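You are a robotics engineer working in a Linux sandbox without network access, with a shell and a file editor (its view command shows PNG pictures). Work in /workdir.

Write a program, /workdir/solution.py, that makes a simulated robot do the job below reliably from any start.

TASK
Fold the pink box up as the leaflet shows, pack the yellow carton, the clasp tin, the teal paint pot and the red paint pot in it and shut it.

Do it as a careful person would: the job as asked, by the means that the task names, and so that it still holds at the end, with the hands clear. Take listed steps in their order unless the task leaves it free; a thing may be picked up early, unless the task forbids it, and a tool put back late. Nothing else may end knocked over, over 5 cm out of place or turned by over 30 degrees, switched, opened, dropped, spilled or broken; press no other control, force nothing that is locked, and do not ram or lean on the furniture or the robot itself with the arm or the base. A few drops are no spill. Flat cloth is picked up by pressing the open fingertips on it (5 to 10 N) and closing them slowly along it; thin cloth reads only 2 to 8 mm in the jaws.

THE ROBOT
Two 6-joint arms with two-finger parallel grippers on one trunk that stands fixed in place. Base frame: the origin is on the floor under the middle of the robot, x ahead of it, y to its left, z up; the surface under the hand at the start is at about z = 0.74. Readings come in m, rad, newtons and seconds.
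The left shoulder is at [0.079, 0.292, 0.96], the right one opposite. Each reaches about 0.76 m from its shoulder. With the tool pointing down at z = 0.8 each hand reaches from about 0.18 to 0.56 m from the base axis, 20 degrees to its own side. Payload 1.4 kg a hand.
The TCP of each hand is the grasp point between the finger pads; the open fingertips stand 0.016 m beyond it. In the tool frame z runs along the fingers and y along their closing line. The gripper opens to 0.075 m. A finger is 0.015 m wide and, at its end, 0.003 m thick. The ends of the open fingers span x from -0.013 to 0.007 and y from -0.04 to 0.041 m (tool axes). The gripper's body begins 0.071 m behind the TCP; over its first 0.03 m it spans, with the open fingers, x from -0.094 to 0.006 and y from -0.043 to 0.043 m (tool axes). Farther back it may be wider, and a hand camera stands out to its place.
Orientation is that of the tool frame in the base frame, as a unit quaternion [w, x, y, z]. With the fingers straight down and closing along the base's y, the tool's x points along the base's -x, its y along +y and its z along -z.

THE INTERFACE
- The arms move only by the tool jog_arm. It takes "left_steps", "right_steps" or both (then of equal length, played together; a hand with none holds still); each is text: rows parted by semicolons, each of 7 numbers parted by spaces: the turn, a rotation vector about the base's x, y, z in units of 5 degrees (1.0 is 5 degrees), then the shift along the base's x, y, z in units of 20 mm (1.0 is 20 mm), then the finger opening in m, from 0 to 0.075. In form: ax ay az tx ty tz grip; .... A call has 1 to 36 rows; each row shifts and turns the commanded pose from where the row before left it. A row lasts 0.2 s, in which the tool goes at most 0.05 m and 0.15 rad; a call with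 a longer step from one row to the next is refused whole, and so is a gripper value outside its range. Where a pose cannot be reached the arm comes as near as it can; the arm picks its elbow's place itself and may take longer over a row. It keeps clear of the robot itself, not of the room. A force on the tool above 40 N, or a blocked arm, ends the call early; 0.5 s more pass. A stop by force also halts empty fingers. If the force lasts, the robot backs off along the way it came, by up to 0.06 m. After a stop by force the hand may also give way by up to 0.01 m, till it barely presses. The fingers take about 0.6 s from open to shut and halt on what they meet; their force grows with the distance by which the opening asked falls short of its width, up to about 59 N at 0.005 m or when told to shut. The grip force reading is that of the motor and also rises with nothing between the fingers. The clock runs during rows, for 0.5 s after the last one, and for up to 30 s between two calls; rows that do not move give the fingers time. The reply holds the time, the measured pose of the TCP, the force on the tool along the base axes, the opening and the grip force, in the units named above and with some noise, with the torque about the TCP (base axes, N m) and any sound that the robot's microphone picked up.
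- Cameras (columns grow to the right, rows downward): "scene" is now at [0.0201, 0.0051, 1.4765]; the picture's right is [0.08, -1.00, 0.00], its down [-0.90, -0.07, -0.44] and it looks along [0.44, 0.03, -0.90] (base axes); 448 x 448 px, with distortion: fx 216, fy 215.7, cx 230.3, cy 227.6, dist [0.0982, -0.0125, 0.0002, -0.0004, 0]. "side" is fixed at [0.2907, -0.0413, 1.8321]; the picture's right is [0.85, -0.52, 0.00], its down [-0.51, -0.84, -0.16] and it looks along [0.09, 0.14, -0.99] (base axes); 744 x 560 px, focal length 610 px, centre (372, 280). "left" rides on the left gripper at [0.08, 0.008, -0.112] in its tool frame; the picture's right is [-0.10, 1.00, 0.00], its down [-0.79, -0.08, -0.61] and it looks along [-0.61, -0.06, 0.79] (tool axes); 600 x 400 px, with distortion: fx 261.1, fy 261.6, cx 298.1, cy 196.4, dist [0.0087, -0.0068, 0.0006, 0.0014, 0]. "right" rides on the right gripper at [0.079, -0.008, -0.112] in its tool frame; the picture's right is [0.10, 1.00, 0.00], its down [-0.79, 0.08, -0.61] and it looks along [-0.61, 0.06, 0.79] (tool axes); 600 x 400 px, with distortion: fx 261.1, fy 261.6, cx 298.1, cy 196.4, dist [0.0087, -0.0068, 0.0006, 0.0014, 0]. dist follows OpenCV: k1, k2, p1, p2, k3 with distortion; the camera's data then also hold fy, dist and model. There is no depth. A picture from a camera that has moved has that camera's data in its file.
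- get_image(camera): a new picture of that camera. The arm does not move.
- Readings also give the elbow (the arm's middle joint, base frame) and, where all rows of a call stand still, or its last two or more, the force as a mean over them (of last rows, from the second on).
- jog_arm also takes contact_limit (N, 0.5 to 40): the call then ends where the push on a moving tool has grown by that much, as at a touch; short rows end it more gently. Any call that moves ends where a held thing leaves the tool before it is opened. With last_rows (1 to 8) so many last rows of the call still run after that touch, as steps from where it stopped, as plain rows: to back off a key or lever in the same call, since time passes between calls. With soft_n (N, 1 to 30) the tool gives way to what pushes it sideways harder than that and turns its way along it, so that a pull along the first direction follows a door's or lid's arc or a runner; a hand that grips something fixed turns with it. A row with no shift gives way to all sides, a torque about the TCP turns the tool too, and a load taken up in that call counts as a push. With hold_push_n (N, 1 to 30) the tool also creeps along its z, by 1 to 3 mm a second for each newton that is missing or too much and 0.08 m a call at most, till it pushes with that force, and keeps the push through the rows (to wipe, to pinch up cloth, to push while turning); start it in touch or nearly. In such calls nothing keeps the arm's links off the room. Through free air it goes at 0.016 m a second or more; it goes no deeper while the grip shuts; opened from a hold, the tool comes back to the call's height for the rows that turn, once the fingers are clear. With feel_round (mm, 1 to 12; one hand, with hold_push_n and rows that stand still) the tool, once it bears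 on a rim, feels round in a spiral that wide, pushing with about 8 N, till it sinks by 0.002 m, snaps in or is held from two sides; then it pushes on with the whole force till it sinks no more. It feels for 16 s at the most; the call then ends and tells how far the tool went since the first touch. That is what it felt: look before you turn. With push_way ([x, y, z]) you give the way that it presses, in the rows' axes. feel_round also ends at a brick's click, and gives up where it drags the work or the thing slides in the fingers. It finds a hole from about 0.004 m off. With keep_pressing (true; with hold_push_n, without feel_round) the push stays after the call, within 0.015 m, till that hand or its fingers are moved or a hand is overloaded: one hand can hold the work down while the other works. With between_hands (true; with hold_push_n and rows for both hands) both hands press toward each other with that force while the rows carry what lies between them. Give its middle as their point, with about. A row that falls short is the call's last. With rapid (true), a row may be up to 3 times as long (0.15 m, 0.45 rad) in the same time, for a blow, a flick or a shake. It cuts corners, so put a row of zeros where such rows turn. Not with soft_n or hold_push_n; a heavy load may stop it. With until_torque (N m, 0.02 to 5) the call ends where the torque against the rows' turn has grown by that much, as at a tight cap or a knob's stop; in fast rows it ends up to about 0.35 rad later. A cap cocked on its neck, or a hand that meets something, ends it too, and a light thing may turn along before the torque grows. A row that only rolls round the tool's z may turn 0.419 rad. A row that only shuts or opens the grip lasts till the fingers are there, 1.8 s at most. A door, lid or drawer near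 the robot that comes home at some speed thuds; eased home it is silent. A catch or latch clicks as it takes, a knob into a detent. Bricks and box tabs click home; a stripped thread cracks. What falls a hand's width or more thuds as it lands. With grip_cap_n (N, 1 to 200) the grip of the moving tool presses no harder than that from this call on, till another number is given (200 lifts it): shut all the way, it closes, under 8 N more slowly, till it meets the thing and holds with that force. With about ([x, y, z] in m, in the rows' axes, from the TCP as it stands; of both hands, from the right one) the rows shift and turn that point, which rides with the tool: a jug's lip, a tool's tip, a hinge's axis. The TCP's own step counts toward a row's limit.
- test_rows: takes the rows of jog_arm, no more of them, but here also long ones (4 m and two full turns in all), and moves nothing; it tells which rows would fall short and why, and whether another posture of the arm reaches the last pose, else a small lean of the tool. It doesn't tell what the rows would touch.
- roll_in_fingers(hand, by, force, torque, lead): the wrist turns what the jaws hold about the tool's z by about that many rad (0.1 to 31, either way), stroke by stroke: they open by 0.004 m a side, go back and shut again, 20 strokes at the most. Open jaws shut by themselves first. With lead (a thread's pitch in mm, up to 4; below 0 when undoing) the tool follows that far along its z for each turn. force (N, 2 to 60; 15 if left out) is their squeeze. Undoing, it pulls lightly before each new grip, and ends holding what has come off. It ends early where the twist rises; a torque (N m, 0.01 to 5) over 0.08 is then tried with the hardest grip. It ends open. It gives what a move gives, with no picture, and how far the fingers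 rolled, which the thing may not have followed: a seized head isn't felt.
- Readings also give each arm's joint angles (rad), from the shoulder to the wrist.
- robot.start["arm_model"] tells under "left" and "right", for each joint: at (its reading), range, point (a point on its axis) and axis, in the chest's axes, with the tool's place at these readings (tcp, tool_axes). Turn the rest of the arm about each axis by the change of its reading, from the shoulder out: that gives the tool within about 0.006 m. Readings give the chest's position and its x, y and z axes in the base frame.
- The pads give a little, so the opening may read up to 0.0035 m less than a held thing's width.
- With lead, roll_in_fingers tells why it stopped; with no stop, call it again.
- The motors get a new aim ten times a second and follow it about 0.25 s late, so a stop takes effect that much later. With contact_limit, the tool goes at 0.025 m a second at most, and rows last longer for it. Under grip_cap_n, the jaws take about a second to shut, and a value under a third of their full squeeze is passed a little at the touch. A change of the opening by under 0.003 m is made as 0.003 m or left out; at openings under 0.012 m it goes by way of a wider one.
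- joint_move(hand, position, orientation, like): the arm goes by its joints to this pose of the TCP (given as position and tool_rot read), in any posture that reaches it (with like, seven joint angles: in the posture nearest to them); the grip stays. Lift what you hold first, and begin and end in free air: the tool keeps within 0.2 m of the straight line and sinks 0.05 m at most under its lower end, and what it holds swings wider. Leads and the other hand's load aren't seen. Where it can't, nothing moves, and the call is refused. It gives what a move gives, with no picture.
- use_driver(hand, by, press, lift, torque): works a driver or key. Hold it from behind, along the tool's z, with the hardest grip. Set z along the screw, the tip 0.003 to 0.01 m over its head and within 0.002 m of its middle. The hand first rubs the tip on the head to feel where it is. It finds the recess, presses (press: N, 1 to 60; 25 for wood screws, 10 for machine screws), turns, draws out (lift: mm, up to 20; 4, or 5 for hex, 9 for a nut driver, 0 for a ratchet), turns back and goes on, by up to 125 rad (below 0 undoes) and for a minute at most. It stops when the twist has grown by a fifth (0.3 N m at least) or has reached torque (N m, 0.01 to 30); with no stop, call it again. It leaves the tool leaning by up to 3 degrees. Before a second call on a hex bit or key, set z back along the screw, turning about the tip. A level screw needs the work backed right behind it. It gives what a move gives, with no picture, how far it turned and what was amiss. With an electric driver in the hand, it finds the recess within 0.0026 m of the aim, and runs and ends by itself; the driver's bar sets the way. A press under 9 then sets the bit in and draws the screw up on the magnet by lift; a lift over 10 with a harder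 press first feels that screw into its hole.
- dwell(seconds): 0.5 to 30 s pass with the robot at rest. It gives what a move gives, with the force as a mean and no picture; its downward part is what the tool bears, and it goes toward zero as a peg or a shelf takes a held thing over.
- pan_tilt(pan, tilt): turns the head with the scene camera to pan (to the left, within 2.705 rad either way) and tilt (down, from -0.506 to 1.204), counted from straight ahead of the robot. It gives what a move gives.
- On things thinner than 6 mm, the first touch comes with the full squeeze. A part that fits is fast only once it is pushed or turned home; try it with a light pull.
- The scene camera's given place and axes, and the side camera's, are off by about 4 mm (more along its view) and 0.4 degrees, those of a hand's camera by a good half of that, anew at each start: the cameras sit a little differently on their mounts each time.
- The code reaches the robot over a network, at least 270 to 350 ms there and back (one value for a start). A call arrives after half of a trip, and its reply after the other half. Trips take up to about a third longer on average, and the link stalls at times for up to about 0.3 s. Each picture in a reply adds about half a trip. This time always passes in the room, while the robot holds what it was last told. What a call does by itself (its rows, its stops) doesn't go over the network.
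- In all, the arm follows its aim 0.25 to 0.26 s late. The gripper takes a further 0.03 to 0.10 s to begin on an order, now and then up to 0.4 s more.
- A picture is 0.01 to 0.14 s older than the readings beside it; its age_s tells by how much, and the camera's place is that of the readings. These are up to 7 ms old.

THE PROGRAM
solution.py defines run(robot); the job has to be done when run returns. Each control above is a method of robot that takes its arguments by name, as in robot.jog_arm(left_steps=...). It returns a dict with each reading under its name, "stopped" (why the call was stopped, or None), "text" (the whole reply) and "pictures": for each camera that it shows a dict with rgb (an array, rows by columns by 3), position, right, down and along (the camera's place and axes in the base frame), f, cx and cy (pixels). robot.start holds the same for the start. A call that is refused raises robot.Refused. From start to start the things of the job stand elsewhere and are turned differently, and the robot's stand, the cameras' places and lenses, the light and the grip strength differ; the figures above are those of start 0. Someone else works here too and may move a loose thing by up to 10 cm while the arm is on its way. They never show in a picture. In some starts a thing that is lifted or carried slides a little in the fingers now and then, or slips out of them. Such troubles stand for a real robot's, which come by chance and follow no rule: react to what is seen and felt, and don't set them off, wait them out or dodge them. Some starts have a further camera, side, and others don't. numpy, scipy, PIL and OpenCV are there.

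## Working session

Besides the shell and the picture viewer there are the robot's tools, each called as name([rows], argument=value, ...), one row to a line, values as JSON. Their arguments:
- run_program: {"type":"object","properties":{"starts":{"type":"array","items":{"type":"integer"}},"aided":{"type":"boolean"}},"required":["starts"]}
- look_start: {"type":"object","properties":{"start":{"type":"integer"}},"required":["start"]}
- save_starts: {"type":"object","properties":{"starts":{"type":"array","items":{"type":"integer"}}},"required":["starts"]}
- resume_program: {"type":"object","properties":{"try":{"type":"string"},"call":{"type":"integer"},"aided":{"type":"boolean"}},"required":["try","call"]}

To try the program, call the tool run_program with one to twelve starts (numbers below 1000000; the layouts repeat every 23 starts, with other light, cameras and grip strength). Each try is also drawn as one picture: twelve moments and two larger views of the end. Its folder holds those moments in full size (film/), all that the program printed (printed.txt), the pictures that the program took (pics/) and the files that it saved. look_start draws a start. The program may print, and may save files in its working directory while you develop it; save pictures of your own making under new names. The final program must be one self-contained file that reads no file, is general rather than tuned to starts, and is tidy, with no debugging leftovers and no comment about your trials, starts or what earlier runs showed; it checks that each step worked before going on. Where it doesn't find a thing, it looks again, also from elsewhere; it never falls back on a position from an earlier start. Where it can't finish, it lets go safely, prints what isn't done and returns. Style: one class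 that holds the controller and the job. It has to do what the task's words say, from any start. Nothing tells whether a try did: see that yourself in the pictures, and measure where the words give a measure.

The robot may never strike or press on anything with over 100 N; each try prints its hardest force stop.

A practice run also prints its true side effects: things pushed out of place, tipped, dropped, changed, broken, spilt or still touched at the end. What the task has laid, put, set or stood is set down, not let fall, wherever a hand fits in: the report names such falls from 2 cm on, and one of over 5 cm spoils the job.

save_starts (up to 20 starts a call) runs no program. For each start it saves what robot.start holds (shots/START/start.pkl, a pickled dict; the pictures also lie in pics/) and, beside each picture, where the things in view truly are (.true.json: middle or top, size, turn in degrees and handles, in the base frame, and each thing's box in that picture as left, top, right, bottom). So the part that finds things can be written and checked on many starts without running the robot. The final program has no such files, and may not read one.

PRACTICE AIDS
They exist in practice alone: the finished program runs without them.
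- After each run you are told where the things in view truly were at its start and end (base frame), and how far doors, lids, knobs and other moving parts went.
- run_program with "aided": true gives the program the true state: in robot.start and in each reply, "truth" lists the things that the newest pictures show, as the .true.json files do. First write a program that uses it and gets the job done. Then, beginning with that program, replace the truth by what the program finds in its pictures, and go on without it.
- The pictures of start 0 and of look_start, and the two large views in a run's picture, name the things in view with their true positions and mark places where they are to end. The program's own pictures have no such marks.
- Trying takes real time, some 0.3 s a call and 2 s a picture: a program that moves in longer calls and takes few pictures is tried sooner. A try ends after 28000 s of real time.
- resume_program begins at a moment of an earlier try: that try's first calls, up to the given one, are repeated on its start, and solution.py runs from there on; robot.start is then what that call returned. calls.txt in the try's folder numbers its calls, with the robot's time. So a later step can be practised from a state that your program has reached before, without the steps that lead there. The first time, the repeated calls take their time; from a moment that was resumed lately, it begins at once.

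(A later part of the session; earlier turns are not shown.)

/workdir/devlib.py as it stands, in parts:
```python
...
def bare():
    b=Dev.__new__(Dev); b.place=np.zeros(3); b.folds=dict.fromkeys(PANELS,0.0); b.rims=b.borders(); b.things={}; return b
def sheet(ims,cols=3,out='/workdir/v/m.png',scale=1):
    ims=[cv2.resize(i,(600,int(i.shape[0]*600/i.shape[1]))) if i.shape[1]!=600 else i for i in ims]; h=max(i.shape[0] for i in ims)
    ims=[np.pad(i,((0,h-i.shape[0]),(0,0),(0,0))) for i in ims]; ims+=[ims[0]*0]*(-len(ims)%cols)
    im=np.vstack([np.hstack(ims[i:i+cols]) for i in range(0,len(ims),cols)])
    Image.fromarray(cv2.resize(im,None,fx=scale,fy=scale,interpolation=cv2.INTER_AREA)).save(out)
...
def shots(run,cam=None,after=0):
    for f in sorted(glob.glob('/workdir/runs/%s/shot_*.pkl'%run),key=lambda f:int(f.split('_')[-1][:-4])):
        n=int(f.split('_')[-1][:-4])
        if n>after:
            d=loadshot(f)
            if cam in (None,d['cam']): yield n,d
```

```bash
cd /workdir && cat src/30_fold.py
```

```text
    # ------------------------------------------------------------------ working on the card

    def press(self, spots, force, others=None):
        """Sets each hand's shut fingertips on its point, with its tool axes, and bears down.

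        Hands in `others` go to their aims meanwhile.
        """
        goals = {hand: self.tip_at(point + 10 * EZ, axes) for hand, (point, axes) in spots.items()}
        self.travel({**goals, **(others or {})})
        self.settle(*goals, *(others or {}), within=1.5)
        self.move({hand: [self.tip_at(point, axes), self.tip_at(point, axes), self.tip_at(point, axes, force=-force * EZ)]
                   for hand, (point, axes) in spots.items()}, speed=40)

    def let_go(self, *hands, rise=60.0):
        self.move({hand: [self.shifted(hand, 0 * EZ), self.shifted(hand, 8 * EZ), self.shifted(hand, rise * EZ)]
                   for hand in hands})

    def release(self, hand, grip):
        """Opens the fingers and rises from what they held."""
        self.go(hand, self.shifted(hand, 0 * EZ))
        self.go(hand, self.shifted(hand, 0 * EZ, grip=grip), grip_cap_n=200)
        self.go(hand, self.shifted(hand, 70 * EZ))

    def pitch_for(self, point):
        """How far forward a hand has to point to work at a place."""
        return float(np.clip((point[0] - 440) / 4, 0, 35))

    @staticmethod
    def pivot(place):
        """The middle of the flat blank."""
        return flat(place) + about(EZ, place[2]) @ EY * PIVOT

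    def on_stroke(self, start, end, part):
        """The blank's place part of the way from one place to another."""
        yaw = start[2] + part * wrap(end[2] - start[2])
        return flat((1 - part) * self.pivot(start) + part * self.pivot(end) - self.pivot((0, 0, yaw)), yaw)

    def next_stroke(self, place):
        """Where one stroke takes the blank: first to its station, and only there round."""
        goal = self.stations()[0]
        swing = wrap(goal[2] - place[2])
        most = 15 if np.linalg.norm(self.pivot(goal) - self.pivot(place)) > 30 else 48
        yaw = place[2] + np.clip(swing, -most, most)
        return flat(self.pivot(goal) - self.pivot((0, 0, yaw)), yaw)

    def slide(self, goal):
        """One stroke that draws the flat blank to a place, with a fingertip of each hand on it.

        The fingertips stand as far apart as they can, or they would slip instead of turning it,
        and they are steep enough for their pads to bear on the card.
        """
        parts = np.linspace(0, 1, 11)
        places = [self.on_stroke(self.place, goal, part) for part in parts]
        tracks = [np.array([flat(place, CARD) + about(EZ, place[2]) @ flat(hold) for place in places]) for hold in HOLDS]

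        def stance(hand, track):
            return self.stance(hand, EY, 12 * SIDE[hand], min(33, 10 + self.pitch_for(track.max(0))))

        def usable(hand, track):
            aims = [self.tip_at(point, stance(hand, track)) for point in track[::5]]
            return track[:, 0].min() > 325 and all(
                self.slack(hand, aim) > 0.15 and self.clearance(hand, aim) > 4 for aim in aims)

        def drawing(hand, track):
            heading = unit(np.gradient(track, axis=0))
            return [self.tip_at(point, stance(hand, track), force=12 * (0.55 * way - EZ))
                    for point, way in zip(track, heading)]

        pairs = itertools.product(*([track for track in tracks if usable(hand, track)] for hand in SIDE))
        pairs = [pair for pair in pairs if (pair[0] - pair[1])[:, 1].min() > 100]
        if not pairs:
            raise Stuck("the hands cannot reach the blank")
        pair = dict(zip(SIDE, max(pairs, key=lambda pair: (
            min(np.linalg.norm(pair[0][0] - pair[1][0]), 300) - np.max(pair, initial=500) / 3))))
        self.press({hand: (track[0], stance(hand, track)) for hand, track in pair.items()}, 12)
        self.move({hand: drawing(hand, track) for hand, track in pair.items()}, speed=60)
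        self.let_go(*SIDE)
        self.place = goal

    def lay_blank(self):
        """Brings the flat blank to its station, with the lid away from the robot."""
        for _ in range(10):
            off = self.place - self.stations()[0]
            if -6 < off[0] < 18 and abs(off[1]) < 16 and abs(wrap(off[2])) < 6:
                return
            self.slide(self.next_stroke(self.place))
            self.look(0, 20)
        raise Stuck("the blank could not be laid straight")

    def crease(self, name):
        """Middle of the crease of a panel whose parent lies flat, and the way out from it."""
        panel = PANELS[name]
        return self.spot(*panel.crease, CARD / 2), self.way(*panel.out)

    def on_arc(self, name, radius, angle):
        """The point of a panel's underside at a distance from its crease, and the way it folds there."""
        middle, out = self.crease(name)
        cos, sin = polar(angle)
        normal = EZ * cos - out * sin
        return middle + radius * (out * cos + EZ * sin) - CARD / 2 * normal, normal

    def start_side(self, hand, raised):
        """Starts a side's crease: one hand holds the side down, the other lifts the card by its far edge.

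        An edge that lies flat is held by friction alone, so it is first lifted just a little. After
        that it stays off the table (it is `raised`), and the finger gets under it.
        """
        middle, out = self.crease(hand + " side")
        lifter, span = OTHER[hand], 218.5

        def lifting(angle, back=0.0, push=0.0, down=0.0, tilt=4.0):
            cos, sin = polar(angle)
            along = EZ * sin - out * cos
            return self.tip_at(middle + (span + back) * along - 0.5 * EZ, self.stance(lifter, -out, tilt),
                               75, -out, -push * along - down * EZ)

        def carrying(angle):
            under = np.interp(angle, (5, 45), (0, 14)) + np.interp(angle, (0, 10), (2, 11 if raised else 4))
            return lifting(angle, -under, np.interp(angle, (5, 25), (5, 2)), tilt=np.interp(angle, (0, 15), (12, 30)))

        ready = lifting(0, 6)._replace(tcp=lifting(0, 6).tcp + 8 * EZ)
        self.press({hand: (middle + 13 * out + CARD / 2 * EZ, self.stance(hand, out, 15))}, 28, {lifter: ready})
        for _ in range(0 if raised else 4):
            self.go(lifter, lifting(0, 6), lifting(0, 6, 0, 8), lifting(0, 2, 4, 8), lifting(0, 0, 8, 8),
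                    lifting(0, 0, 11.5, 8), lifting(0, 0, 10.5, 4),
                    *(lifting(angle, 0, 10.5) for angle in (0.5, 1, 3, 7, 12, 17, 22)), speed=28)
            held = np.linalg.norm(self.tip(lifter, -out) - middle) > span - 15
            self.go(lifter, *(lifting(angle, 0, 7) for angle in (16, 10, 6, 3) if held),
                    lifting(3 if held else 20, 12), ready, speed=100)
            if held:
                break
        self.go(lifter, lifting(0, 6, tilt=10), lifting(0, 6, 0, 5, 10), lifting(0, 2, 4, 5, 10), lifting(0, 0, 7, 4, 10),
                *map(carrying, (1, 3, 6, 10, 15)), speed=50)
        self.go(lifter, *map(carrying, np.linspace(20, 50, 7)), speed=80)
        self.go(lifter, *map(carrying, np.linspace(45, 14, 6)), speed=150)
        self.move({hand: [self.shifted(hand, 0 * EZ), self.shifted(hand, 30 * EZ)],
                   lifter: [*(lifting(angle, -5, 1, tilt=30) for angle in (10, 6, 3)), lifting(2, 14, tilt=30)]}, speed=100)

    def hold_floor(self, hand, force):
        """Holds the box down by its floor, off its middle on the hand's own side."""
        side = SIDE[hand]
        self.press({hand: (self.spot(-32 * side, 0, CARD), self.stance(hand, self.way(-side, 0), 18))}, force)

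    def raise_side(self, hand):
        """Folds a started side well past upright with a finger from underneath, so that it springs back to it."""
        name = hand + " side"
        (middle, out), rest = self.crease(name), self.folds[name]
        goal = 151 if rest < 60 else 158

        def pushing(radius, angle, push=0.0):
            point, normal = self.on_arc(name, radius, angle)
            return self.tip_at(flat(point, max(point[2], 3)), self.stance(hand, out, 42), 30, out, push * normal)

        self.park(hand)
        self.hold_floor(OTHER[hand], 20)
        if rest < 30:
            start = pushing(55.5, 0)
            self.travel({hand: start._replace(tcp=start.tcp + 5 * EZ)})
            self.settle(hand, within=1.5)
            self.go(hand, start, pushing(36.5, 0)._replace(force=-2 * out - EZ), speed=30)
            self.go(hand, *(pushing(35.5, angle, 3.2) for angle in range(10, 71, 10)), speed=40)
            self.go(hand, pushing(37.5, 45), pushing(43.5, 20), pushing(49.5, 10), speed=60)
            rest = 30
        else:
            self.travel({hand: pushing(55.5, max(rest - 50, 10))})
        angles = np.arange(goal, rest - 5, -12)[::-1]
        self.go(hand, pushing(31, max(rest - 40, 10)),
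                *(pushing(33, angle, np.interp(angle, (90, 140), (4.5, 8))) for angle in angles), speed=40)
        offset = self.tip(hand, out) - middle
        if np.degrees(np.arctan2(offset[2], offset @ out)) < goal - 5:
            self.settle(hand)
        self.go(hand, *(pushing(35, angle) for angle in np.arange(goal - 15, 69, -15)), speed=60)
        self.let_go(*SIDE)
        self.folds[name] = 81

    def fold_sides(self):
        """The right side is not held later on; if it leaned out far, its ear would jam the front wall."""
        sides = [hand + " side" for hand in SIDE]
        for _ in range(4):
            for hand in SIDE:
                if self.folds[hand + " side"] < 8:
                    self.start_side(hand, raised=self.folds[OTHER[hand] + " side"] >= 8)
                    self.folds[hand + " side"] = 15
            self.let_go(*SIDE)
            self.look(0, 0, *sides)
            if min(self.folds[name] for name in sides) >= 8:
                break
        else:
            raise Stuck("the side walls could not be lifted off the table")
        self.repeat("the side walls", {hand + " side": (72, partial(self.raise_side, hand)) for hand in SIDE})
        if self.folds["right side"] < 78:
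            self.raise_side("right")
            self.look(0, 0, *sides)

    def repeat(self, what, steps, v=0.0):
        """Does the step for each panel, and again for those that are then seen short of their least angle."""
        for _ in range(4):
            short = [name for name, (least, _) in steps.items() if self.folds[name] < least]
            if not short:
                return
            for name in short:
                steps[name][1]()
            self.look(0, v, *steps)
        if any(self.folds[name] < least for name, (least, _) in steps.items()):
            raise Stuck(f"{what} would not stay folded")

    def fold_ear(self, hand, end):
        """Sweeps an ear round with one finger and pinches it against its side wall.

        The fingertip starts low and far out on the ear, or the side wall would lean in and jam it.
        """
        side, holder = SIDE[hand], OTHER[hand]
        inward = self.way(side, 0)

        def finger(a, b, tilt, pitch, roll, grip, push=(0, 0), z=24):
            axes = about(EZ, side * roll) @ self.stance(hand, -inward, tilt, pitch)
            point = self.spot(side * (a - 86.5), (68.2 + b) * (1 if end == "back" else -1), z)
            return self.tip_at(point, axes, grip, inward, self.way(side * push[0], push[1]))

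        if end == "front":
            sweep = [finger(-28, 52, 25, 0, 0, 0), finger(-8, 52, 25, 0, 10, 0), finger(16, 48, 25, 0, 40, 0, (1, 0)),
                     finger(36, 34, 20, 3, 45, 20, (0.5, 1)), finger(44, 14, 5, 10, 15, 64, (0, 1.5), 26),
                     finger(36, -6, 0, 10, 0, 58, (-0.5, 1.5), 26), finger(26, -14, 0, 10, 0, 36, (-1, 1))]
            pinch = finger(17, -16, 0, 10, 0, 21)
        else:
            sweep = [finger(-28, 42, 30, 0, 0, 0), finger(-6, 42, 30, 0, 0, 0), finger(16, 40, 30, 0, 0, 0, (1, 0)),
                     finger(32, 26, 25, 0, 0, 20, (0.5, -1)), finger(37, 4, 8, 0, 0, 60, (0, -1.5)),
                     finger(32, -16, 0, 0, 0, 54, (-0.5, -1.5)), finger(26, -25, 0, 0, 0, 36, (-1, -1))]
            pinch = finger(9.5, -27, 0, 0, 0, 13.5)
        if not self.aim[holder].force.any():
            self.park(hand)
            self.hold_floor(holder, 15)
        self.travel({hand: sweep[0]}, over=85)
        self.settle(hand, within=1.5)
        for aim in sweep[1:]:
            self.go(hand, aim, speed=60)
        self.go(hand, pinch, pinch, pinch, speed=30)
        back = [aim._replace(force=np.zeros(3)) for aim in sweep[:3:-1]]
        self.go(hand, *back, back[-1]._replace(tcp=back[-1].tcp + 45 * EZ), speed=80)
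        self.folds[f"{hand} {end} ear"] = 80 if end == "front" else 88

    def fold_ears(self):
        """A back ear that stands out over the back wall's crease would jam that wall, so these go further."""
        self.repeat("the ears", {f"{hand} {end} ear": (least, partial(self.fold_ear, hand, end))
                                 for hand in ("right", "left") for end, least in (("front", 66), ("back", 78))})

    def grasp_side(self, hand, pitch=0.0):
        """Takes the side wall on the hand's own side between the fingers."""
        side = SIDE[hand]
        self.park(OTHER[hand])
        for _ in range(3):
            aim = self.tip_at(self.spot(-86.5 * side, 20, 14), self.stance(hand, self.way(side, 0), 0, pitch), 44)
            self.travel({hand: aim})
            self.settle(hand, within=1.5)
            self.go(hand, aim._replace(grip=0), grip_cap_n=30)
            if np.linalg.norm(self.true_pose(hand)[0] - aim.tcp) < 8:
                return
            self.release(hand, 44)
            self.look(0, 0)
        raise Stuck("the side wall could not be taken")

    def carry(self, hand, goal):
        """Draws the box that the hand holds over the table to another place."""
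        aim, change = self.shifted(hand, 0 * EZ), goal - self.place
        change[2] = wrap(change[2])
        aims = []
        for part in np.linspace(0.1, 1, 10):
            swing = about(EZ, part * change[2])
            aims.append(aim._replace(tcp=flat(self.place + part * change) + swing @ (aim.tcp - flat(self.place)),
                                     axes=swing @ aim.axes))
        self.go(hand, *aims, speed=80)
        self.settle(hand, within=1.5)
        self.place = self.place + change

    def at_front(self, hand, v, z, tilt, grip=0.0, force=(0, 0), lean=15.0):
        """The aim of the hand that works the front wall, by its finger on the lid's side; it leans away from the other."""
        back = self.way(0, 1)
        upright = np.column_stack([self.way(-SIDE[hand], 0), SIDE[hand] * back, -EZ])
        axes = about(self.way(1, 0), tilt) @ about(back, -lean * SIDE[hand]) @ upright
        point = self.spot(-SIDE[hand] * np.interp(v, (-150, -60), (22, 46)), v, z)
        return self.tip_at(point, axes, grip, back, self.way(0, *force))

    def roll_front(self, hand):
        """Raises the front wall and rolls the inner wall over the ears.

        The other hand holds a side wall. It lifts the box first, so that a finger gets under the edge.
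        A finger that has lost the edge runs ahead of its aim.
        """
        holder = OTHER[hand]
        hold, finger = self.shifted(holder, 0 * EZ), partial(self.at_front, hand)

        def raising(angle, push=2.5):
            cos, sin = polar(angle)
            radius = np.interp(angle, (5, 25, 80), (92, 84, 79))
            return finger(-74 - radius * cos, 1 + radius * sin, np.interp(angle, (5, 40), (30, 38)),
                          np.interp(angle, (40, 80), (0, 34)), (push, 1.5 * cos))

        for push in 3, 4, 5:
            self.travel({hand: finger(-179, 12, 30)})
            self.settle(hand, within=1.5)
            self.go(holder, hold._replace(tcp=hold.tcp + 62 * EZ), speed=60)
            self.go(hand, finger(-176, 6, 30), finger(-163, 6, 30, 0, (push, 0)), speed=30)
            self.move({hand: [raising(angle, push) for angle in np.linspace(6, 22, 9)],
                       holder: [hold._replace(tcp=hold.tcp + rise * EZ) for rise in np.linspace(54, 0, 8)]
                       + [hold._replace(force=-15 * EZ)]}, speed=60)
            self.go(hand, raising(35), speed=60)
            if (self.true_pose(hand)[0] - self.aim[hand].tcp) @ self.way(0, 1, 1) < 8:
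                break
        else:
            raise Stuck("the front wall could not be lifted")
        for angle in 50, 65, 80, 92:
            self.go(hand, raising(angle), speed=60)
        self.folds.update(SPRUNG)
        for step in [(-54, 81, 38, 38, (4, -2)), (-38, 70, 38, 44, (4, -4)), (-32, 52, 33, 50, (4, -6)),
                     (-35, 32, 20, 41, (4, -9)), (-42, 16, 6, 30, (4, -10)), (-43, 6, 0, 28, (3, -6)),
                     (-43, 6, 0, 28, (3, 0))]:
            if not self.go(hand, finger(*step), speed=50):
                raise Stuck("the inner wall is jammed")

    def roll_front_again(self, hand):
        """Takes a front wall that has sprung open between the jaws, sets it upright and bends its inner wall down."""
        holder, finger = OTHER[hand], partial(self.at_front, hand)
        self.travel({hand: finger(-80, 102, 38, 75)}, over=125)
        self.settle(hand, within=1.5)
        self.go(holder, self.shifted(holder, 0 * EZ, force=-15 * EZ))
        self.folds.update(SPRUNG)
        for step in [(-42, 58, 38, 75), (-28, 70, 38, 73, (4, 0)), (-15, 78, 36, 72, (7, 0)), (-20, 56, 18, 56, (7, -1)),
                     (-28, 36, 6, 46, (6, -4)), (-37, 20, 3, 36, (5, -6)), (-43, 8, 0, 29, (4, -5)),
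                     (-43, 8, 0, 29, (3, 0))]:
            if not self.go(hand, finger(*step), speed=50):
                raise Stuck("the inner wall is jammed")

    def latch(self, hand):
        """Pinches the inner wall home; the other hand bears on its top edge, and the tabs snap in as the pinch eases."""
        finger, presser = partial(self.at_front, hand, lean=28), OTHER[hand]
        axes = self.stance(presser, self.way(SIDE[hand], 0), 14, 12)
        self.go(hand, finger(-50, 10, 0, 20, (2, 0)), finger(-57, 11, 0, 16), speed=40, grip_cap_n=200)
        self.go(hand, finger(-61, 11, 0), grip_cap_n=45)
        self.release(presser, 44)
        with suppress(Stuck):
            for v, force in (-61, 20), (-56, 24), (-66, 24):
                if self.clicks >= 2:
                    break
                self.press({presser: (self.spot(68 * SIDE[hand], v, 48), axes)}, force)
                self.go(hand, finger(-59, 11, 0, 14), grip_cap_n=200)
                self.go(hand, finger(-61, 11, 0), grip_cap_n=20)
                self.let_go(presser, rise=45)
        self.go(hand, finger(-36, 12, 0, 75), grip_cap_n=200)
        self.go(hand, finger(-36, 66, 0, 75))
        self.let_go(*SIDE)

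    def fold_front(self):
        """Makes the double front wall. It may stand by friction alone, so its two tabs have to be heard to snap in.

        The side that is not held is set upright first, or its ear would stand in the way.
        """
        rolled = self.folds["wall top"] > 0
        if rolled:
            self.look(0, -40, "front wall", guesses=(SPRUNG, TRAY))
            self.folds.update(TRAY if self.folds["front wall"] > 80 else {})
        self.grasp_side("right")
        self.release("right", 44)
        self.grasp_side("left")
        self.carry("left", self.stations()[1])
        self.folds["left side"] = 90
        self.glance("right", 20, -40)
        (self.roll_front_again if rolled else self.roll_front)("right")
        self.latch("right")
        if self.clicks < 2:
            raise Stuck("the tabs of the inner wall did not snap in")
        self.folds.update(TRAY)

    def tip_tray(self, hand, angle):
        """Tips the held tray over its back edge, so that the table starts the back wall's crease."""
        hold, edge = self.shifted(hand, 0 * EZ), self.spot(0, 71.5)

        def tipped(by):
            swing = about(self.way(1, 0), -by)
            return hold._replace(tcp=edge + swing @ (hold.tcp - edge), axes=swing @ hold.axes, force=-by / 12 * EZ)

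        self.go(hand, hold, grip_cap_n=200)
        self.go(hand, *map(tipped, np.linspace(0, angle, 7)), tipped(angle), speed=40)
        self.go(hand, *map(tipped, np.linspace(angle, 0, 7)), speed=60)
        self.folds["back wall"] = 14

    def on_panel(self, name, u, v, folds):
        """A point in the middle of a panel's card and its inward normal, when the box is folded this far."""
        axes, shift = (part[list(PANELS).index(name)] for part in self.frames(self.place, {**self.folds, **folds}))
        return shift + axes @ (u, v, 0), axes[:, 2]

    def fold_lid_part(self, hand, name, goal, held_at):
        """Folds a wing or the flap: a finger goes under the hovering lid, which the other hand then holds down."""
        holder, (middle, out) = OTHER[hand], self.crease(name)
        axes, hover = self.stance(hand, out, 42, self.pitch_for(middle)), self.folds["back wall"]
        holding = self.stance(holder, -out, 20, 10 + self.pitch_for(middle))

        def pushing(angle, push=0.0, radius=None):
            point, normal = self.on_arc(name, radius or np.interp(angle, (90, 135), (27, 31)), angle)
            return self.tip_at(flat(point, max(point[2], 7)), axes, np.interp(angle, (20, 70), (70, 26)), out, push * normal)

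        def pressing(wall, force=0.0):
            point, normal = self.on_panel("lid", held_at, 185, {"back wall": wall, "lid": 0})
            return self.tip_at(point + CARD / 2 * normal, holding, force=-force * EZ)

        self.park(*SIDE)
        self.travel({hand: pushing(0, radius=66), holder: pressing(hover + 10)})
        self.settle(hand, holder, within=1.5)
        self.go(hand, pushing(0, radius=29), speed=80)
        self.go(holder, *map(pressing, np.linspace(hover, 0, 4)), pressing(0, 22), speed=40)
        for angle in range(15, goal + 1, 15):
            self.go(hand, pushing(angle, max(5.5, 2 + angle / 25) * (angle > self.folds[name])), speed=30)
            if angle in (45, 90, 120):
                self.settle(hand, within=4)
        if goal == 180:
            self.go(hand, *[pushing(goal, 18)] * 12)
        self.go(hand, *(pushing(angle, radius=30) for angle in np.arange(goal - 15, goal / 2 - 25, -15)), speed=60)
        self.go(holder, pressing(0), pressing(hover / 2), pressing(hover + 5), speed=80)
        self.let_go(*SIDE)
        self.folds[name] = goal / 2

    def fold_wings(self):
        """Starts the back wall, so that the lid hovers, and folds the lid's wings upright."""
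        self.grasp_side("left")
        self.tip_tray("left", 48)
        self.carry("left", self.stations()[2])
        self.release("left", 44)
        self.look(0, 40, "back wall")
        for hand, side in SIDE.items():
            name = hand + " wing"
            self.repeat("a wing", {name: (82, partial(self.fold_lid_part, hand, name, 180, -12 * side))}, 110)

    def fold_flap(self):
        """Turns the box sideways and folds the lid's flap half way, where it stays springy."""
        self.grasp_side("left", 20)
        self.carry("left", self.stations()[3])
        self.release("left", 44)
        self.look(0, 100, "back wall")
        self.repeat("the flap", {"flap": (35, partial(self.fold_lid_part, "right", "flap", 105, 0))}, 190)

    def swing_lid(self, hand):
        """Swings the lid over while the other hand steadies the tray, till the jaws straddle its back corner."""
        holder, back = OTHER[hand], self.way(0, 1)

        def pushing(wall, lid, along, force=1.5, lean=42.0, grip=0.0):
            point, normal = self.on_panel("lid", 0, 116.6 + along, {"back wall": wall, "lid": lid})
            point = point - (CARD / 2 + 1) * normal
            axes = self.stance(hand, back, lean, 12)
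            return self.tip_at(flat(point, max(point[2], 10)), axes, grip, -back, force * normal)

        self.park(*SIDE)
        self.press({holder: (self.spot(0, -66, 48), self.stance(holder, -back, 55, 10))}, 10, {hand: pushing(0, 0, 175, 0)})
        self.go(hand, pushing(0, 0, 128, 0), pushing(22, 3, 126), pushing(36, 7, 120), pushing(55, 9, 104),
                pushing(72, 9, 92), pushing(90, 9, 88), pushing(90, 30, 88), pushing(90, 45, 85, 2, 35),
                pushing(90, 56, 78, 2, 25), pushing(90, 63, 66, 2, 18), speed=80)
        self.go(hand, pushing(90, 63, 60, 2, 18, 75), pushing(90, 64, 57, 2, 32, 75), self.straddling(hand, 25), speed=60)
        if self.error(hand) > 8.5:
            raise Stuck("the jaws did not get round the back of the box")
        self.settle(hand, within=2)
        self.go(holder, self.shifted(holder, 0 * EZ), self.shifted(holder, self.way(0, -34, 14)),
                self.shifted(holder, self.way(0, -50, 40)), speed=60)

    def straddling(self, hand, gape, push=0.0, down=3.0):
        """The aim with one finger high on the back wall and the other on the lid, which gapes by this angle."""
        back = self.way(0, 1)
        axes = self.stance(hand, back, 12 + 0.95 * gape, 12)
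        return self.tip_at(self.spot(0, 72, 32), axes, 75, back, -push * back - down * EZ)

    def tuck_flap(self, hand):
        """Bends the springy flap in behind the front wall, while the other hand backs the box and holds the lid."""
        backer, back, rest = OTHER[hand], self.way(0, 1), self.folds["flap"]
        axes = self.stance(hand, -back, 48, 10)

        def guiding(gape, angle):
            point, normal = self.on_panel("flap", 0, 272, {"back wall": 90, "lid": 90 - gape, "flap": angle})
            push = np.clip(0.17 * (angle - rest), 0, 8)
            return self.tip_at(point - (CARD / 2 - 0.27 * push) * normal, axes, 30, -back, push * normal)

        def both(*steps, speed):
            aims = [guiding(*step) for step in steps]
            self.move({hand: aims, backer: [self.straddling(backer, min(25, gape + 2), 0.6 * aim.force @ back)
                                            for (gape, _), aim in zip(steps, aims)]}, speed=speed)

        ready = guiding(33, rest)
        self.go(hand, ready._replace(tcp=ready.tcp - 35 * back), ready, speed=80)
        self.settle(hand, within=1.5)
        both((27, rest + 2), (24, 64), (23, 78), speed=40)
        both((22, 95), (21, 111), speed=40)
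        self.settle(hand, backer, within=2)
        both((17, 111), (14, 107), (11.5, 102), speed=25)
        self.settle(hand, within=2.5)
        self.move({backer: [self.straddling(backer, 8, 3, 8), self.straddling(backer, 3, 0, 8)],
                   hand: [self.shifted(hand, self.way(0, -10, 2)), self.shifted(hand, self.way(0, -35, 14))]}, speed=20)
        if self.error(backer) > 8:
            raise Stuck("something keeps the lid from coming down")
        self.press({hand: (self.spot(0, -45, 47.6), self.stance(hand, -back, 30, 10))}, 8)
        self.go(backer, self.shifted(backer, self.way(0, 8, 4)), self.shifted(backer, self.way(0, 20, 60)))
        self.let_go(hand)
        self.folds.update(SHUT)
```

```bash
cd /workdir && cat devlib.py && cat show.sh && cat ed.py && grep "LOOK\|MARK\|>>\|note\|TROUBLE" runs/092_start122/log.txt | cut -c1-220 | head -90
```

```text
"""development wrapper: builds box.py from src/, counts calls, prints truth, saves/restores state"""
import glob,pickle,os,sys,numpy as np,cv2,time,importlib.util
from PIL import Image
np.set_printoptions(precision=1,suppress=True,linewidth=220)
SRC=''.join(open(f).read() for f in sorted(glob.glob('/workdir/src/*.py')))
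import types,linecache
box=types.ModuleType('box'); sys.modules['box']=box
linecache.cache['box.py']=(len(SRC),None,SRC.splitlines(True),'box.py')
exec(compile(SRC,'box.py','exec'),box.__dict__)
from box import *
AB={'left side':'LS','right side':'RS','left front ear':'LFE','right front ear':'RFE','left back ear':'LBE','right back ear':'RBE','front wall':'FW','wall top':'WT','inner wall':'IW','back wall':'BW','lid':'LID','left wing':'LW','right wing':'RW','flap':'FL'}
_LOG=[None]
def log(*a):
    if _LOG[0] is None: _LOG[0]=open('log.txt','w')
    print(*a,file=_LOG[0],flush=True)
class Proxy:
    watch=False
    def __init__(s,robot): s.r=robot; s.start=robot.start; s.n=0; s.T={}; s.Refused=robot.Refused; s.note(robot.start); s.t=robot.start['t']; s.said=None
    def note(s,r):
        t=r.get('truth') or []
        s.fresh=t['things'] if isinstance(t,dict) else t
        for x in s.fresh:
            o=s.T.get(x['name'])
            if o and s.watch and x['name'] in list(THINGS)+['pink box'] and np.linalg.norm(np.subtract(o['centre'],x['centre']))>0.02: log('   !! #%d %s moved %s -> %s'%(s.n,x['name'],o['centre'],x['centre']))
        for x in s.fresh: s.T[x['name'].replace('pink box ','').replace('lid wing','wing').replace('lid flap','flap')]=x
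    def __getattr__(s,k):
        def f(**kw):
            r=getattr(s.r,k)(**kw); s.n+=1; s.note(r); s.t=r.get('t',s.t); s.last=r
            ex=[l for l in r['text'].split('\n') if l and not l.startswith(('t:','left_','right_','chest','head','left joints','right joints','stops so far'))]
            if ex and k!='get_image': log('   >> #%d'%s.n,' | '.join(ex)[:260])
            return r
        return f
class Dev(BoxPacker):
    def __init__(s,robot):
        p=Proxy(robot); s.log=[]; s.said={}; s.clicks=0
        if robot.start['t']>0.5:
            q=np.r_[robot.start['left_joint angles'],robot.start['right_joint angles']]
            fs=glob.glob('/workdir/states/%d_*.pkl'%round(robot.start['t']))+glob.glob('/workdir/states/%d_*.pkl'%(round(robot.start['t'])-1))
            d,f=min((np.abs(pickle.load(open(f,'rb'))['q']-q).max()-1e-12*os.path.getmtime(f),f) for f in fs)
            st=pickle.load(open(f,'rb')); s.__dict__.update(st['d']); p.n=st['n']; p.T={**st['T'],**p.T}; p.start=dict(robot.start,pictures=st['pics'])
            s.__dict__.setdefault('hindered',[]); s.__dict__.setdefault('last',dict(s.things)); s.__dict__.setdefault('misses',{k:[] for k in THINGS}); s.packed={k:s.things[k] for k in s.packed}; s.robot=p; s.reading=robot.start; s.rims=s.borders(); log('resumed',st['name'],'#',p.n,'dq %.4f'%d)
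        else: super().__init__(p)
    def mark(s,name):
        s.said={}
        s.reading=s.robot.dwell(seconds=0.5)
        d={k:v for k,v in s.__dict__.items() if k not in('robot','reading','log','said')}
        pics={k:dict(v,rgb=np.broadcast_to(np.uint8(0),v['rgb'].shape)) for k,v in s.robot.start['pictures'].items()}
        pickle.dump(dict(d=d,n=s.robot.n,name=name,T=s.robot.T,pics=pics,q=np.r_[s.reading['left_joint angles'],s.reading['right_joint angles']]),open('/workdir/states/%d_%d.pkl'%(round(s.reading['t']),time.time_ns()),'wb'))
        log('== MARK',name,'call',s.robot.n,'t%.0f'%s.robot.t,s.tr())
    def tr(s):
        now={x['name'] for x in s.robot.fresh}; T=s.robot.T
        o=' '.join('%s=%.0f'%(a,T[k]['now']) for k,a in AB.items() if k in T and T[k]['name'] in now and abs(T[k]['now']-s.said.get(k,0))>1.5)
        s.said.update({k:T[k]['now'] for k in AB if k in T and abs(T[k]['now']-s.said.get(k,0))>1.5})
        b=T.get('pink box')
        return o+(' | %.0f %.0f %.0f y%.0f t%s'%(*np.array(b['centre'])*1e3-ORIGIN,b['yaw'],b['tilt']) if b and 'pink box' in now else '')
    fine=()
    def move(s,paths,*a,**k):
        f=sys._getframe(1)
        while f.f_code.co_name in('go','insist'): f=f.f_back
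        if f.f_code.co_name in s.fine and max(map(len,paths.values()))>1 and len(paths)==1:
            (h,aims),=paths.items()
            return all(s.move({h:[a]},**k) for i,a in enumerate(aims) if i==0 or a is not aims[i-1])
        ok=super().move(paths,*a,**k)
        names=[]; f=sys._getframe(1)
        while f and f.f_code.co_filename=='box.py': names.append('%s'%f.f_code.co_name); f=f.f_back
        names=[n for n in names if n not in('go','insist')]
        s.show(*paths,tag='<'.join(names[:3])+('' if ok else ' STOP'))
        return ok
    def note(s,*w):
        if w[0]=='head' and w[3]>0.6: return
        log('   note',*[np.round(x,2) if isinstance(x,float) else ' '.join('%.2f'%v for v in x.values()) if isinstance(x,dict) else x for x in w],*(['T',tplace(s,w[1])] if len(w)>1 and isinstance(w[1],str) and w[1] in s.robot.T and 'yaw' in s.robot.T[w[1]] else []))
    def measure(s,picture,names):
        ok=super().measure(picture,names); T=s.robot.T
        log('   LOOK #%d'%s.robot.n,'share %.2f'%ok,s.place,*(['err',s.place-tplace(s,'pink box')] if 'pink box' in T else []),' '.join('%s %.0f/%s'%(AB[k],s.folds[k],'%.0f'%T[k]['now'] if k in T else '?') for k in names))
        return ok
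    def withdraw(s):
        import traceback
        if sys.exc_info()[0]: log('   TROUBLE #%d'%s.robot.n,repr(sys.exc_info()[1]),[x.name for x in traceback.extract_tb(sys.exc_info()[2])])
        super().withdraw()
    def loc(s,p): return about(EZ,-s.place[2])@(p-flat(s.place))
    def show(s,*hands,tag='',finger=None):
        o=[]
        for h in hands:
            o.append('%s tip %s err %s F %s w%.0f'%(h[0],s.loc(s.tip(h,finger)),about(EZ,-s.place[2])@(s.true_pose(h)[0]-s.aim[h].tcp),np.round(about(EZ,-s.place[2])@s.reading[h+'_contact_force']).astype(int),s.opening(h)))
        log('#%d t%.0f %s'%(s.robot.n,s.robot.t,tag),*o,s.tr())
    def draw(s,picture,place,folds):
        im=picture['rgb'].copy(); _,_,px,_,lone=s.edges(picture,s.frames(place,folds))
        for u,l in zip(px,lone): cv2.circle(im,tuple(int(round(v)) for v in u),1,(0,200,0) if l else (0,0,255),-1)
        return im
    def shoot(s,camera):
        p=super().shoot(camera); s.last_pic=None
        pickle.dump(dict(pic={k:v for k,v in p.items() if k!='smooth'},place=s.place,folds=s.folds,T=s.robot.T,fresh=[x['name'] for x in s.robot.fresh],cam=camera,aim=s.aim),open('shot_%03d.pkl'%s.robot.n,'wb'))
        return p
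def loadshot(f):
    d=pickle.load(open(f,'rb')); d['pic']['smooth']=cv2.GaussianBlur(d['pic']['rgb'].astype(np.float32),(0,0),0.7); return d
def bare():
    b=Dev.__new__(Dev); b.place=np.zeros(3); b.folds=dict.fromkeys(PANELS,0.0); b.rims=b.borders(); b.things={}; return b
def sheet(ims,cols=3,out='/workdir/v/m.png',scale=1):
    ims=[cv2.resize(i,(600,int(i.shape[0]*600/i.shape[1]))) if i.shape[1]!=600 else i for i in ims]; h=max(i.shape[0] for i in ims)
    ims=[np.pad(i,((0,h-i.shape[0]),(0,0),(0,0))) for i in ims]; ims+=[ims[0]*0]*(-len(ims)%cols)
    im=np.vstack([np.hstack(ims[i:i+cols]) for i in range(0,len(ims),cols)])
    Image.fromarray(cv2.resize(im,None,fx=scale,fy=scale,interpolation=cv2.INTER_AREA)).save(out)
def relocate(d,name,hand,to):
    """dev only: move an item by truth"""
    t=d.robot.T[name]; p=np.array(t['centre'])*1e3-ORIGIN; h=t['size'][2]*1e3; w=t['size'][1]*1e3
    base=np.array([60,300*SIDE[hand],0]); rad=unit(flat(p-base)); pitch=np.clip((np.linalg.norm(flat(p-base))-440)/5,0,38)
    out=about(EZ,t['yaw'])@EY if 'carton' in name else np.cross(EZ,rad)
    R=d.stance(hand,out,0,pitch); a=d.tip_at(flat(p,5),R,min(75,w+24))
    if pitch>5: a=a._replace(tcp=flat(p,max(h/2,17)))
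    d.travel({hand:a._replace(tcp=a.tcp+30*EZ)}); d.settle(hand,within=2); d.go(hand,a,speed=80)
    g=a._replace(grip=0); d.go(hand,g,grip_cap_n=15); w2=d.opening(hand)
    to=flat(to,a.tcp[2]); b=g._replace(tcp=to+1*EZ,axes=d.stance(hand,EY,0,pitch))
    d.travel({hand:b._replace(tcp=to+12*EZ)},over=80); d.go(hand,b,speed=40); d.go(hand,b._replace(grip=min(75,w+20)),grip_cap_n=200); d.let_go(hand)
    print(name,'w %.1f'%w2,'->',d.robot.T[name]['centre'],d.robot.T[name]['tilt'])
def lk(d,hand,u,v,folds,**k):
    n=d.look(hand,u,v,folds,**k); print('look',n,d.place,{AB[k]:round(d.folds[k]) for k in folds},'T:',d.tr())
P0=np.array([[104,7,-145],[105,-20,-146],[82,-20,-133],[-2,15,-59],[3,-53,-62],[3,53,-62],[-88,52,-87],[-94,-55,-80],[6,-59,-114],[6,59,-114],[-69,47,-148],[-94,-55,-120],[0,0,0]],float)
def margin(aim,hand='right'):
    P=P0.copy(); P[4:10,1]+=np.sign(P[4:10,1])*aim.grip/75*17
    if hand=='left': P[:,1]*=-1
    W=aim.tcp+(P+(0,0,16))@aim.axes.T
    return (W[:,0]-157+np.clip(W[:,2]-124,0,None)*3).min()
def state(pat):
    st=pickle.load(open(sorted(glob.glob('/workdir/states/%s_*.pkl'%pat))[-1],'rb')); b=bare(); b.__dict__.update(st['d']); return b

def tplace(d,name):
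    t=d.robot.T[name]; return np.array([t['centre'][0]*1e3,t['centre'][1]*1e3,t['yaw']])

def play(robot,first=None,last=None,fine=()):
    import traceback
    d=Dev(robot); d.robot.watch=False; out=[]; d.fine=fine
    steps=list(d.steps().values()); names=[f.__name__ for f in steps]
    k=names.index(first) if first else (names.index(d.done)+1 if hasattr(d,'done') else 0)
    try:
        for f in steps[k:names.index(last)+1 if last else None]:
            n0=d.robot.n
            if not d.attempt(f): raise Stuck('gave up')
            d.done=f.__name__; d.mark(f.__name__); out.append('%s#%d'%(f.__name__,d.robot.n))
        if not last: d.withdraw()
    except Exception as e:
        log(traceback.format_exc()); out.append('FAIL#%d %s: %r'%(d.robot.n,f.__name__,e))
    print(*out,'t%.0f'%d.robot.t)
    return d

def state_of(run,mark):
    import re
    m=re.search(r'== MARK %s call (\d+) t(\d+)'%mark,open('/workdir/runs/%s/log.txt'%run).read())
    if not m: return None,0
    n,t=int(m[1]),int(m[2]); end=os.path.getmtime('/workdir/runs/%s/log.txt'%run)
    sts=[(abs(os.path.getmtime(f)-end),pickle.load(open(f,'rb'))) for k in (t-1,t,t+1) for f in glob.glob('/workdir/states/%d_*.pkl'%k)]
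    st=min((x for x in sts if x[1]['n']==n and x[1]['name']==mark),key=lambda x:x[0])[1]
    b=bare(); b.__dict__.update(st['d']); b.note=lambda *a:None; b.__dict__.setdefault('hindered',[]); b.__dict__.setdefault('last',dict(b.things)); b.__dict__.setdefault('misses',{k:[] for k in THINGS}); return b,n
def shots(run,cam=None,after=0):
    for f in sorted(glob.glob('/workdir/runs/%s/shot_*.pkl'%run),key=lambda f:int(f.split('_')[-1][:-4])):
        n=int(f.split('_')[-1][:-4])
        if n>after:
            d=loadshot(f)
            if cam in (None,d['cam']): yield n,d
show () 
{ 
    awk -v a=$2 -v b=$3 '{ if (match($0,/^#[0-9]+/)) n=substr($0,2,RLENGTH-1)+0; if (n>=a && n<=b) print }' runs/$1/log.txt | sed 's/<fold_front//; s/<attempt//; s/  */ /g' | cut -c1-190
}
def sub(f,a,b,n=1):
    f={'h':'src/00_head.py','a':'src/10_arm.py','s':'src/20_see.py','f':'src/30_fold.py','t':'src/40_things.py','j':'src/50_job.py','d':'devlib.py'}.get(f,f)
    s=open(f).read(); assert a in s,(f,a); open(f,'w').write(s.replace(a,b) if n==0 else s.replace(a,b,n))
def method(f,name,new):
    """replace a whole method (with its decorator)"""
    import re
    f={'h':'src/00_head.py','a':'src/10_arm.py','s':'src/20_see.py','f':'src/30_fold.py','t':'src/40_things.py','j':'src/50_job.py','d':'devlib.py'}.get(f,f)
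    s=open(f).read()
    m=re.search(r'(    @staticmethod\n)?    def %s\(.*?(?=\n\n    (?:def |@|# -)|\n\n\n|\n*\Z)'%name,s,re.S); assert m,name
    new=new.strip('\n'); open(f,'w').write(s[:m.start()]+new+s[m.end()+(2 if not new else 0):])
   note head yellow carton [ 575.5 -136.5   42. ] 0.55 T [ 575. -137.   44.]
   note head clasp tin [ 392.5 -148.     0. ] 0.38 T [ 394. -148.  115.]
== MARK survey call 52 t96  | 454 56 1 y-90 t0
   note seen teal paint pot [390.  245.5   0. ] 0.71 4.03 T [393. 245.  75.]
   note seen teal paint pot [389.  245.5   0. ] 0.72 1.0 T [393. 245.  75.]
   note seen red paint pot [546. 221.   0.] 0.78 1.41 T [ 547.  218. -141.]
   note seen red paint pot [545.5 219.    0. ] 0.79 2.06 T [ 547.  218. -141.]
   note seen yellow carton [ 565.5 -116.5   57. ] 0.3 22.36 T [ 522. -165.   45.]
   note head yellow carton [ 524.  -163.5   46. ] 0.56 T [ 522. -165.   45.]
   note seen yellow carton [ 525. -163.   46.] 0.76 1.12 T [ 522. -165.   45.]
   note seen yellow carton [ 524.5 -163.5   46. ] 0.76 0.71 T [ 522. -165.   45.]
   note seen clasp tin [ 394. -148.    0.] 0.55 1.5 T [ 394. -148.  115.]
   note seen clasp tin [ 393.5 -148.5    0. ] 0.55 0.71 T [ 394. -148.  115.]
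== MARK clear_the_way call 121 t215  | 454 56 1 y-90 t0
   LOOK #129 share 0.43 [389.7  43.3 -90. ] err [ 6.7 -0.7  1. ] 
   LOOK #139 share 0.18 [392.4  44.6 -90.5] err [9.4 0.6 0.5] 
   LOOK #142 share 0.51 [382.8  42.2 -90.2] err [-0.2 -1.8  0.8] 
   LOOK #146 share 0.16 [391.7  44.8 -90.3] err [8.7 0.8 0.7] 
   LOOK #149 share 0.51 [383.4  41.2 -90.1] err [ 0.4 -2.8  0.9] 
   TROUBLE #149 Stuck('the box does not look as it should') ['attempt', 'lay_blank', 'look']
== MARK lay_blank call 158 t292  | 383 44 2 y-91 t0
   LOOK #181 share 0.16 [390.6  45.8 -90.9] err [ 8.6 -0.2  0.1] LS 40/21 RS 60/14
   LOOK #191 share 0.25 [391.9  45.5 -90.6] err [ 9.9 -0.5  0.4] LS 24/21 RS 36/14
   LOOK #194 share 0.51 [382.1  44.  -90.5] err [ 0.1 -2.   0.5] LS 21/21 RS 17/14
   LOOK #198 share 0.21 [389.9  45.4 -90.5] err [ 7.9 -0.6  0.5] LS 24/21 RS 63/14
   LOOK #201 share 0.56 [382.2  44.6 -90.5] err [ 0.2 -1.4  0.5] LS 21/21 RS 18/14
   LOOK #229 share 0.56 [380.   48.6 -90.2] err [-1.   3.6 -0.2] LS 79/72 RS 79/82
== MARK fold_sides call 230 t457 LS=72 RS=82 LFE=-3 RFE=-11 LBE=-3 RBE=-11 | 381 45 1 y-90 t0
   LOOK #285 share 0.59 [387.7  46.  -89.7] err [6.7 1.  0.3] RFE 79/80 RBE 90/87 LFE 76/78 LBE 88/89
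== MARK fold_ears call 286 t554 LS=70 RS=78 LFE=78 RFE=80 LBE=89 RBE=87 | 381 45 1 y-90 t0
   LOOK #302 share 0.50 [414.7  39.2 -44.2] err [3.7 2.2 0.8] 
   >> #330 heard: click, click
== MARK fold_front call 336 t639 LS=89 RS=89 LFE=90 RFE=90 LBE=89 RBE=86 FW=89 WT=81 IW=98 | 416 45 1 y-45 t0
   LOOK #350 share 0.56 [359.9  38.4 -89.8] err [4.9 0.4 0.2] BW 17/17
   LOOK #376 share 0.66 [364.5  37.3 -89.7] err [ 6.5 -0.7  0.3] LW 102/100
   LOOK #404 share 0.83 [365.4  39.3 -90. ] err [ 6.4 -0.7  0. ] RW 103/100
== MARK fold_wings call 405 t771 LS=89 RS=89 LFE=90 RFE=90 LBE=88 RBE=86 FW=89 WT=81 IW=98 BW=14 | 359 40 1 y-90 t0
   LOOK #417 share 0.66 [ 402.4   98.8 -179.8] err [   3.4   -9.2 -359.8] BW 16/14
   LOOK #438 share 0.69 [ 398.9  104.2 -179.8] err [  -0.1   -3.8 -359.8] FL 79/0
== MARK fold_flap call 439 t842 LS=90 RS=89 LBE=88 RBE=86 WT=81 BW=14 LW=100 RW=100 | 399 108 1 y180 t0
   note head clasp tin [ 324.  -303.5    0. ] 0.49 T [ 371. -346.   69.]
   LOOK #447 share 0.75 [ 405.9  109.8 -180. ] err [   6.9    1.8 -360. ] 
   note seen yellow carton [ 560. -260.    0.] 0.72 1.8 T [ 558. -260.   -1.]
   note seen yellow carton [ 560.  -261.5   -1. ] 0.75 1.5 T [ 558. -260.   -1.]
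   LOOK #462 share 0.72 [ 406.5  110.1 -180.2] err [   7.5    2.1 -360.2] 
   note seen clasp tin [ 318.  -303.5    0. ] 0.49 6.0 T [ 371. -346.   69.]
   note seen clasp tin [ 316. -288.    0.] 0.49 15.63 T [ 371. -346.   69.]
   note head clasp tin [ 324. -300.    0.] 0.35 T [ 371. -346.   69.]
   LOOK #477 share 0.65 [ 406.4  108.7 -180. ] err [   7.4    0.7 -360. ] 
   note seen clasp tin [ 362.5 -343.5    0. ] 0.5 58.09 T [ 371. -346.   69.]
   note head clasp tin [340.  143.5   0. ] 0.35 T [ 371. -346.   69.]
   LOOK #487 share 0.70 [ 407.   109.3 -180.2] err [   8.     1.3 -360.2] 
   note seen clasp tin [340. 202.   0.] 0.45 58.5 T [ 371. -346.   69.]
   note head clasp tin [324. 206.   0.] 0.29 T [ 371. -346.   69.]
   LOOK #500 share 0.69 [ 407.   108.5 -180.2] err [   8.     0.5 -360.2] 
   note seen clasp tin [338.5 181.    0. ] 0.4 28.9 T [ 371. -346.   69.]
   note head clasp tin [ 320.5 -238.5    0. ] 0.29 T [ 371. -346.   69.]
   LOOK #511 share 0.72 [ 406.3  109.5 -180.1] err [   7.3    1.5 -360.1] 
   note seen clasp tin [ 394. -154.    0.] 0.5 111.99 T [ 371. -346.   69.]
   note head clasp tin [ 317. -202.    0.] 0.27 T [ 371. -346.   69.]
   LOOK #522 share 0.68 [ 407.1  108.4 -180.2] err [   8.1    0.4 -360.2] 
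   note seen clasp tin [ 388.  -158.5    0. ] 0.53 83.27 T [ 371. -346.   69.]
   note head clasp tin [340.  143.5   0. ] 0.24 T [ 371. -346.   69.]
   note head clasp tin [340.   5.   0.] 0.26 T [ 371. -346.   69.]
   note head clasp tin [ 324.  -300.5    0. ] 0.25 T [ 371. -346.   69.]
   TROUBLE #544 Stuck('not all of the things can be seen') ['attempt', 'pack_all', 'pack', 'take', 'seek_things']
   note head clasp tin [340.  143.5   0. ] 0.25 T [ 371. -346.   69.]
   note head clasp tin [340.    5.5   0. ] 0.25 T [ 371. -346.   69.]
   note head clasp tin [ 324. -301.    0.] 0.25 T [ 371. -346.   69.]
   TROUBLE #570 Stuck('not all of the things can be seen') ['attempt', 'pack_all', 'seek_things']
   note head clasp tin [340.5 143.5   0. ] 0.25 T [ 371. -346.   69.]
   note head clasp tin [340.   4.   0.] 0.25 T [ 371. -346.   69.]
   note head clasp tin [ 324. -301.    0.] 0.25 T [ 371. -346.   69.]
   TROUBLE #596 Stuck('not all of the things can be seen') ['attempt', 'pack_all', 'seek_things']
```

```bash
cd /workdir && cat > /tmp/v1.py <<'E'
from devlib import *
b=bare()
ims=[]
for n,d in shots('092_start122'):
    if n in (129,139,142,149,194,438,417):
        p=d['pic']; T=d['T']
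        print(n,d['cam'],np.percentile(p['rgb'].reshape(-1,3),[5,50,95],axis=0).astype(int).tolist(), 'clipR %.2f'%(p['rgb'][...,0]>=250).mean())
        ims.append(p['rgb'])
sheet(ims,3)
E
PYTHONPATH=/workdir python /tmp/v1.py
```

```text
Traceback (most recent call last):
  File "/tmp/v1.py", line 1, in <module>
    from devlib import *
  File "/workdir/devlib.py", line 2, in <module>
    import glob,pickle,os,sys,numpy as np,cv2,time,importlib.util
ModuleNotFoundError: No module named 'cv2'
```

View /workdir/v/m.png

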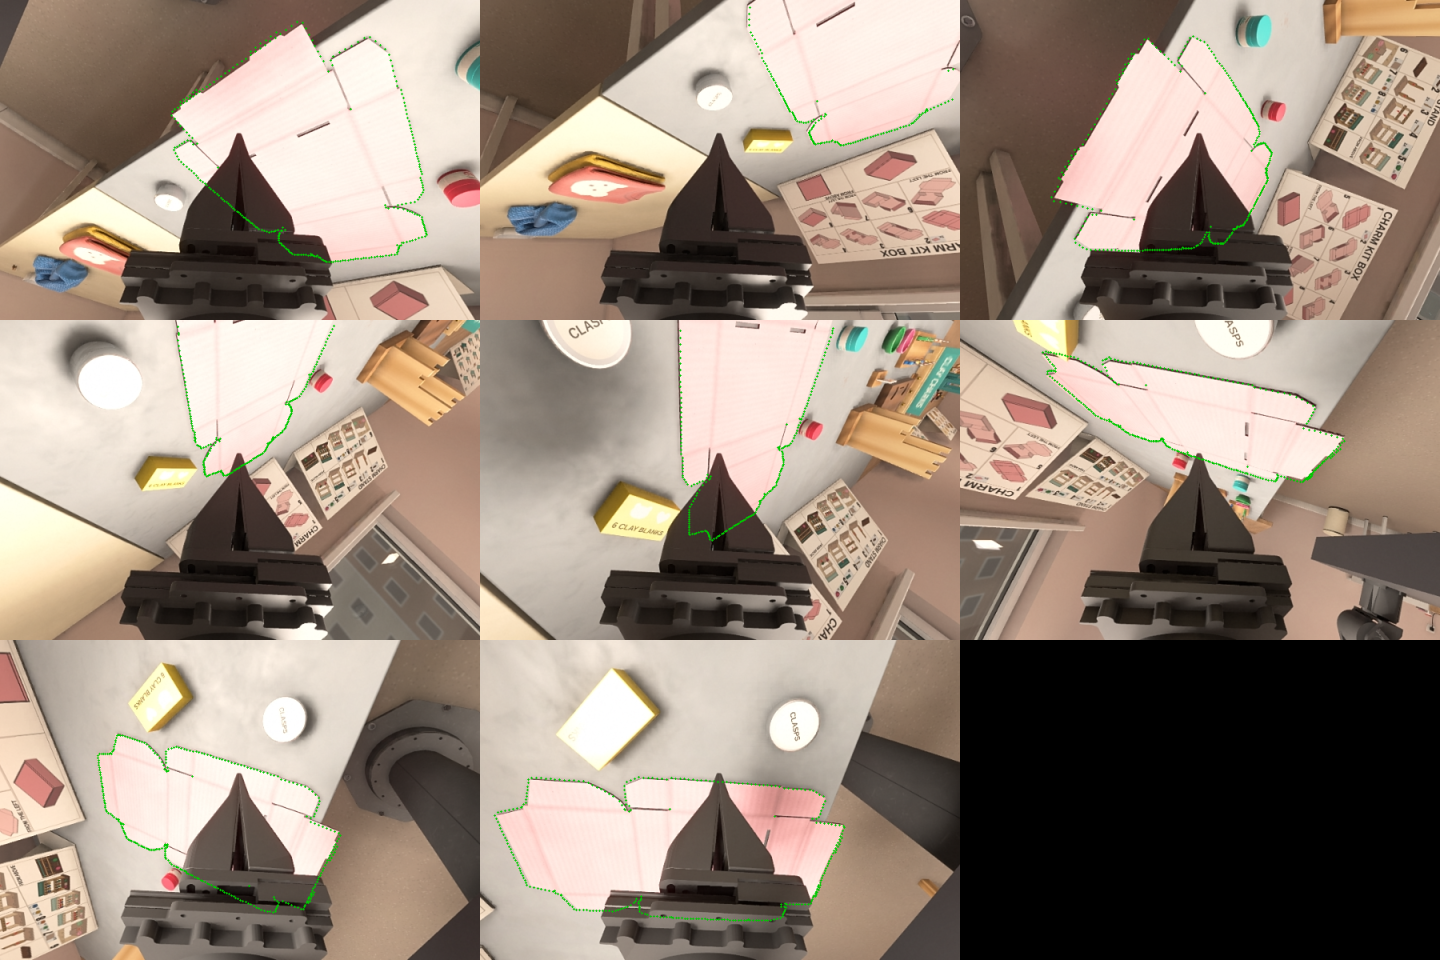

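```bash
cd /workdir && echo $PYTHONPATH && cp /tmp/v1.py v1.py && python v1.py
```

```text
129 right [[45, 37, 32], [217, 202, 190], [255, 231, 222]] clipR 0.23
139 right [[49, 40, 35], [229, 213, 197], [255, 245, 235]] clipR 0.24
142 left [[45, 39, 37], [199, 199, 198], [239, 222, 224]] clipR 0.00
149 left [[50, 44, 41], [214, 212, 212], [255, 235, 238]] clipR 0.14
194 left [[44, 39, 36], [202, 202, 201], [243, 227, 228]] clipR 0.00
417 right [[48, 40, 34], [212, 187, 173], [255, 232, 221]] clipR 0.23
438 right [[57, 48, 41], [237, 212, 196], [255, 255, 240]] clipR 0.38
```

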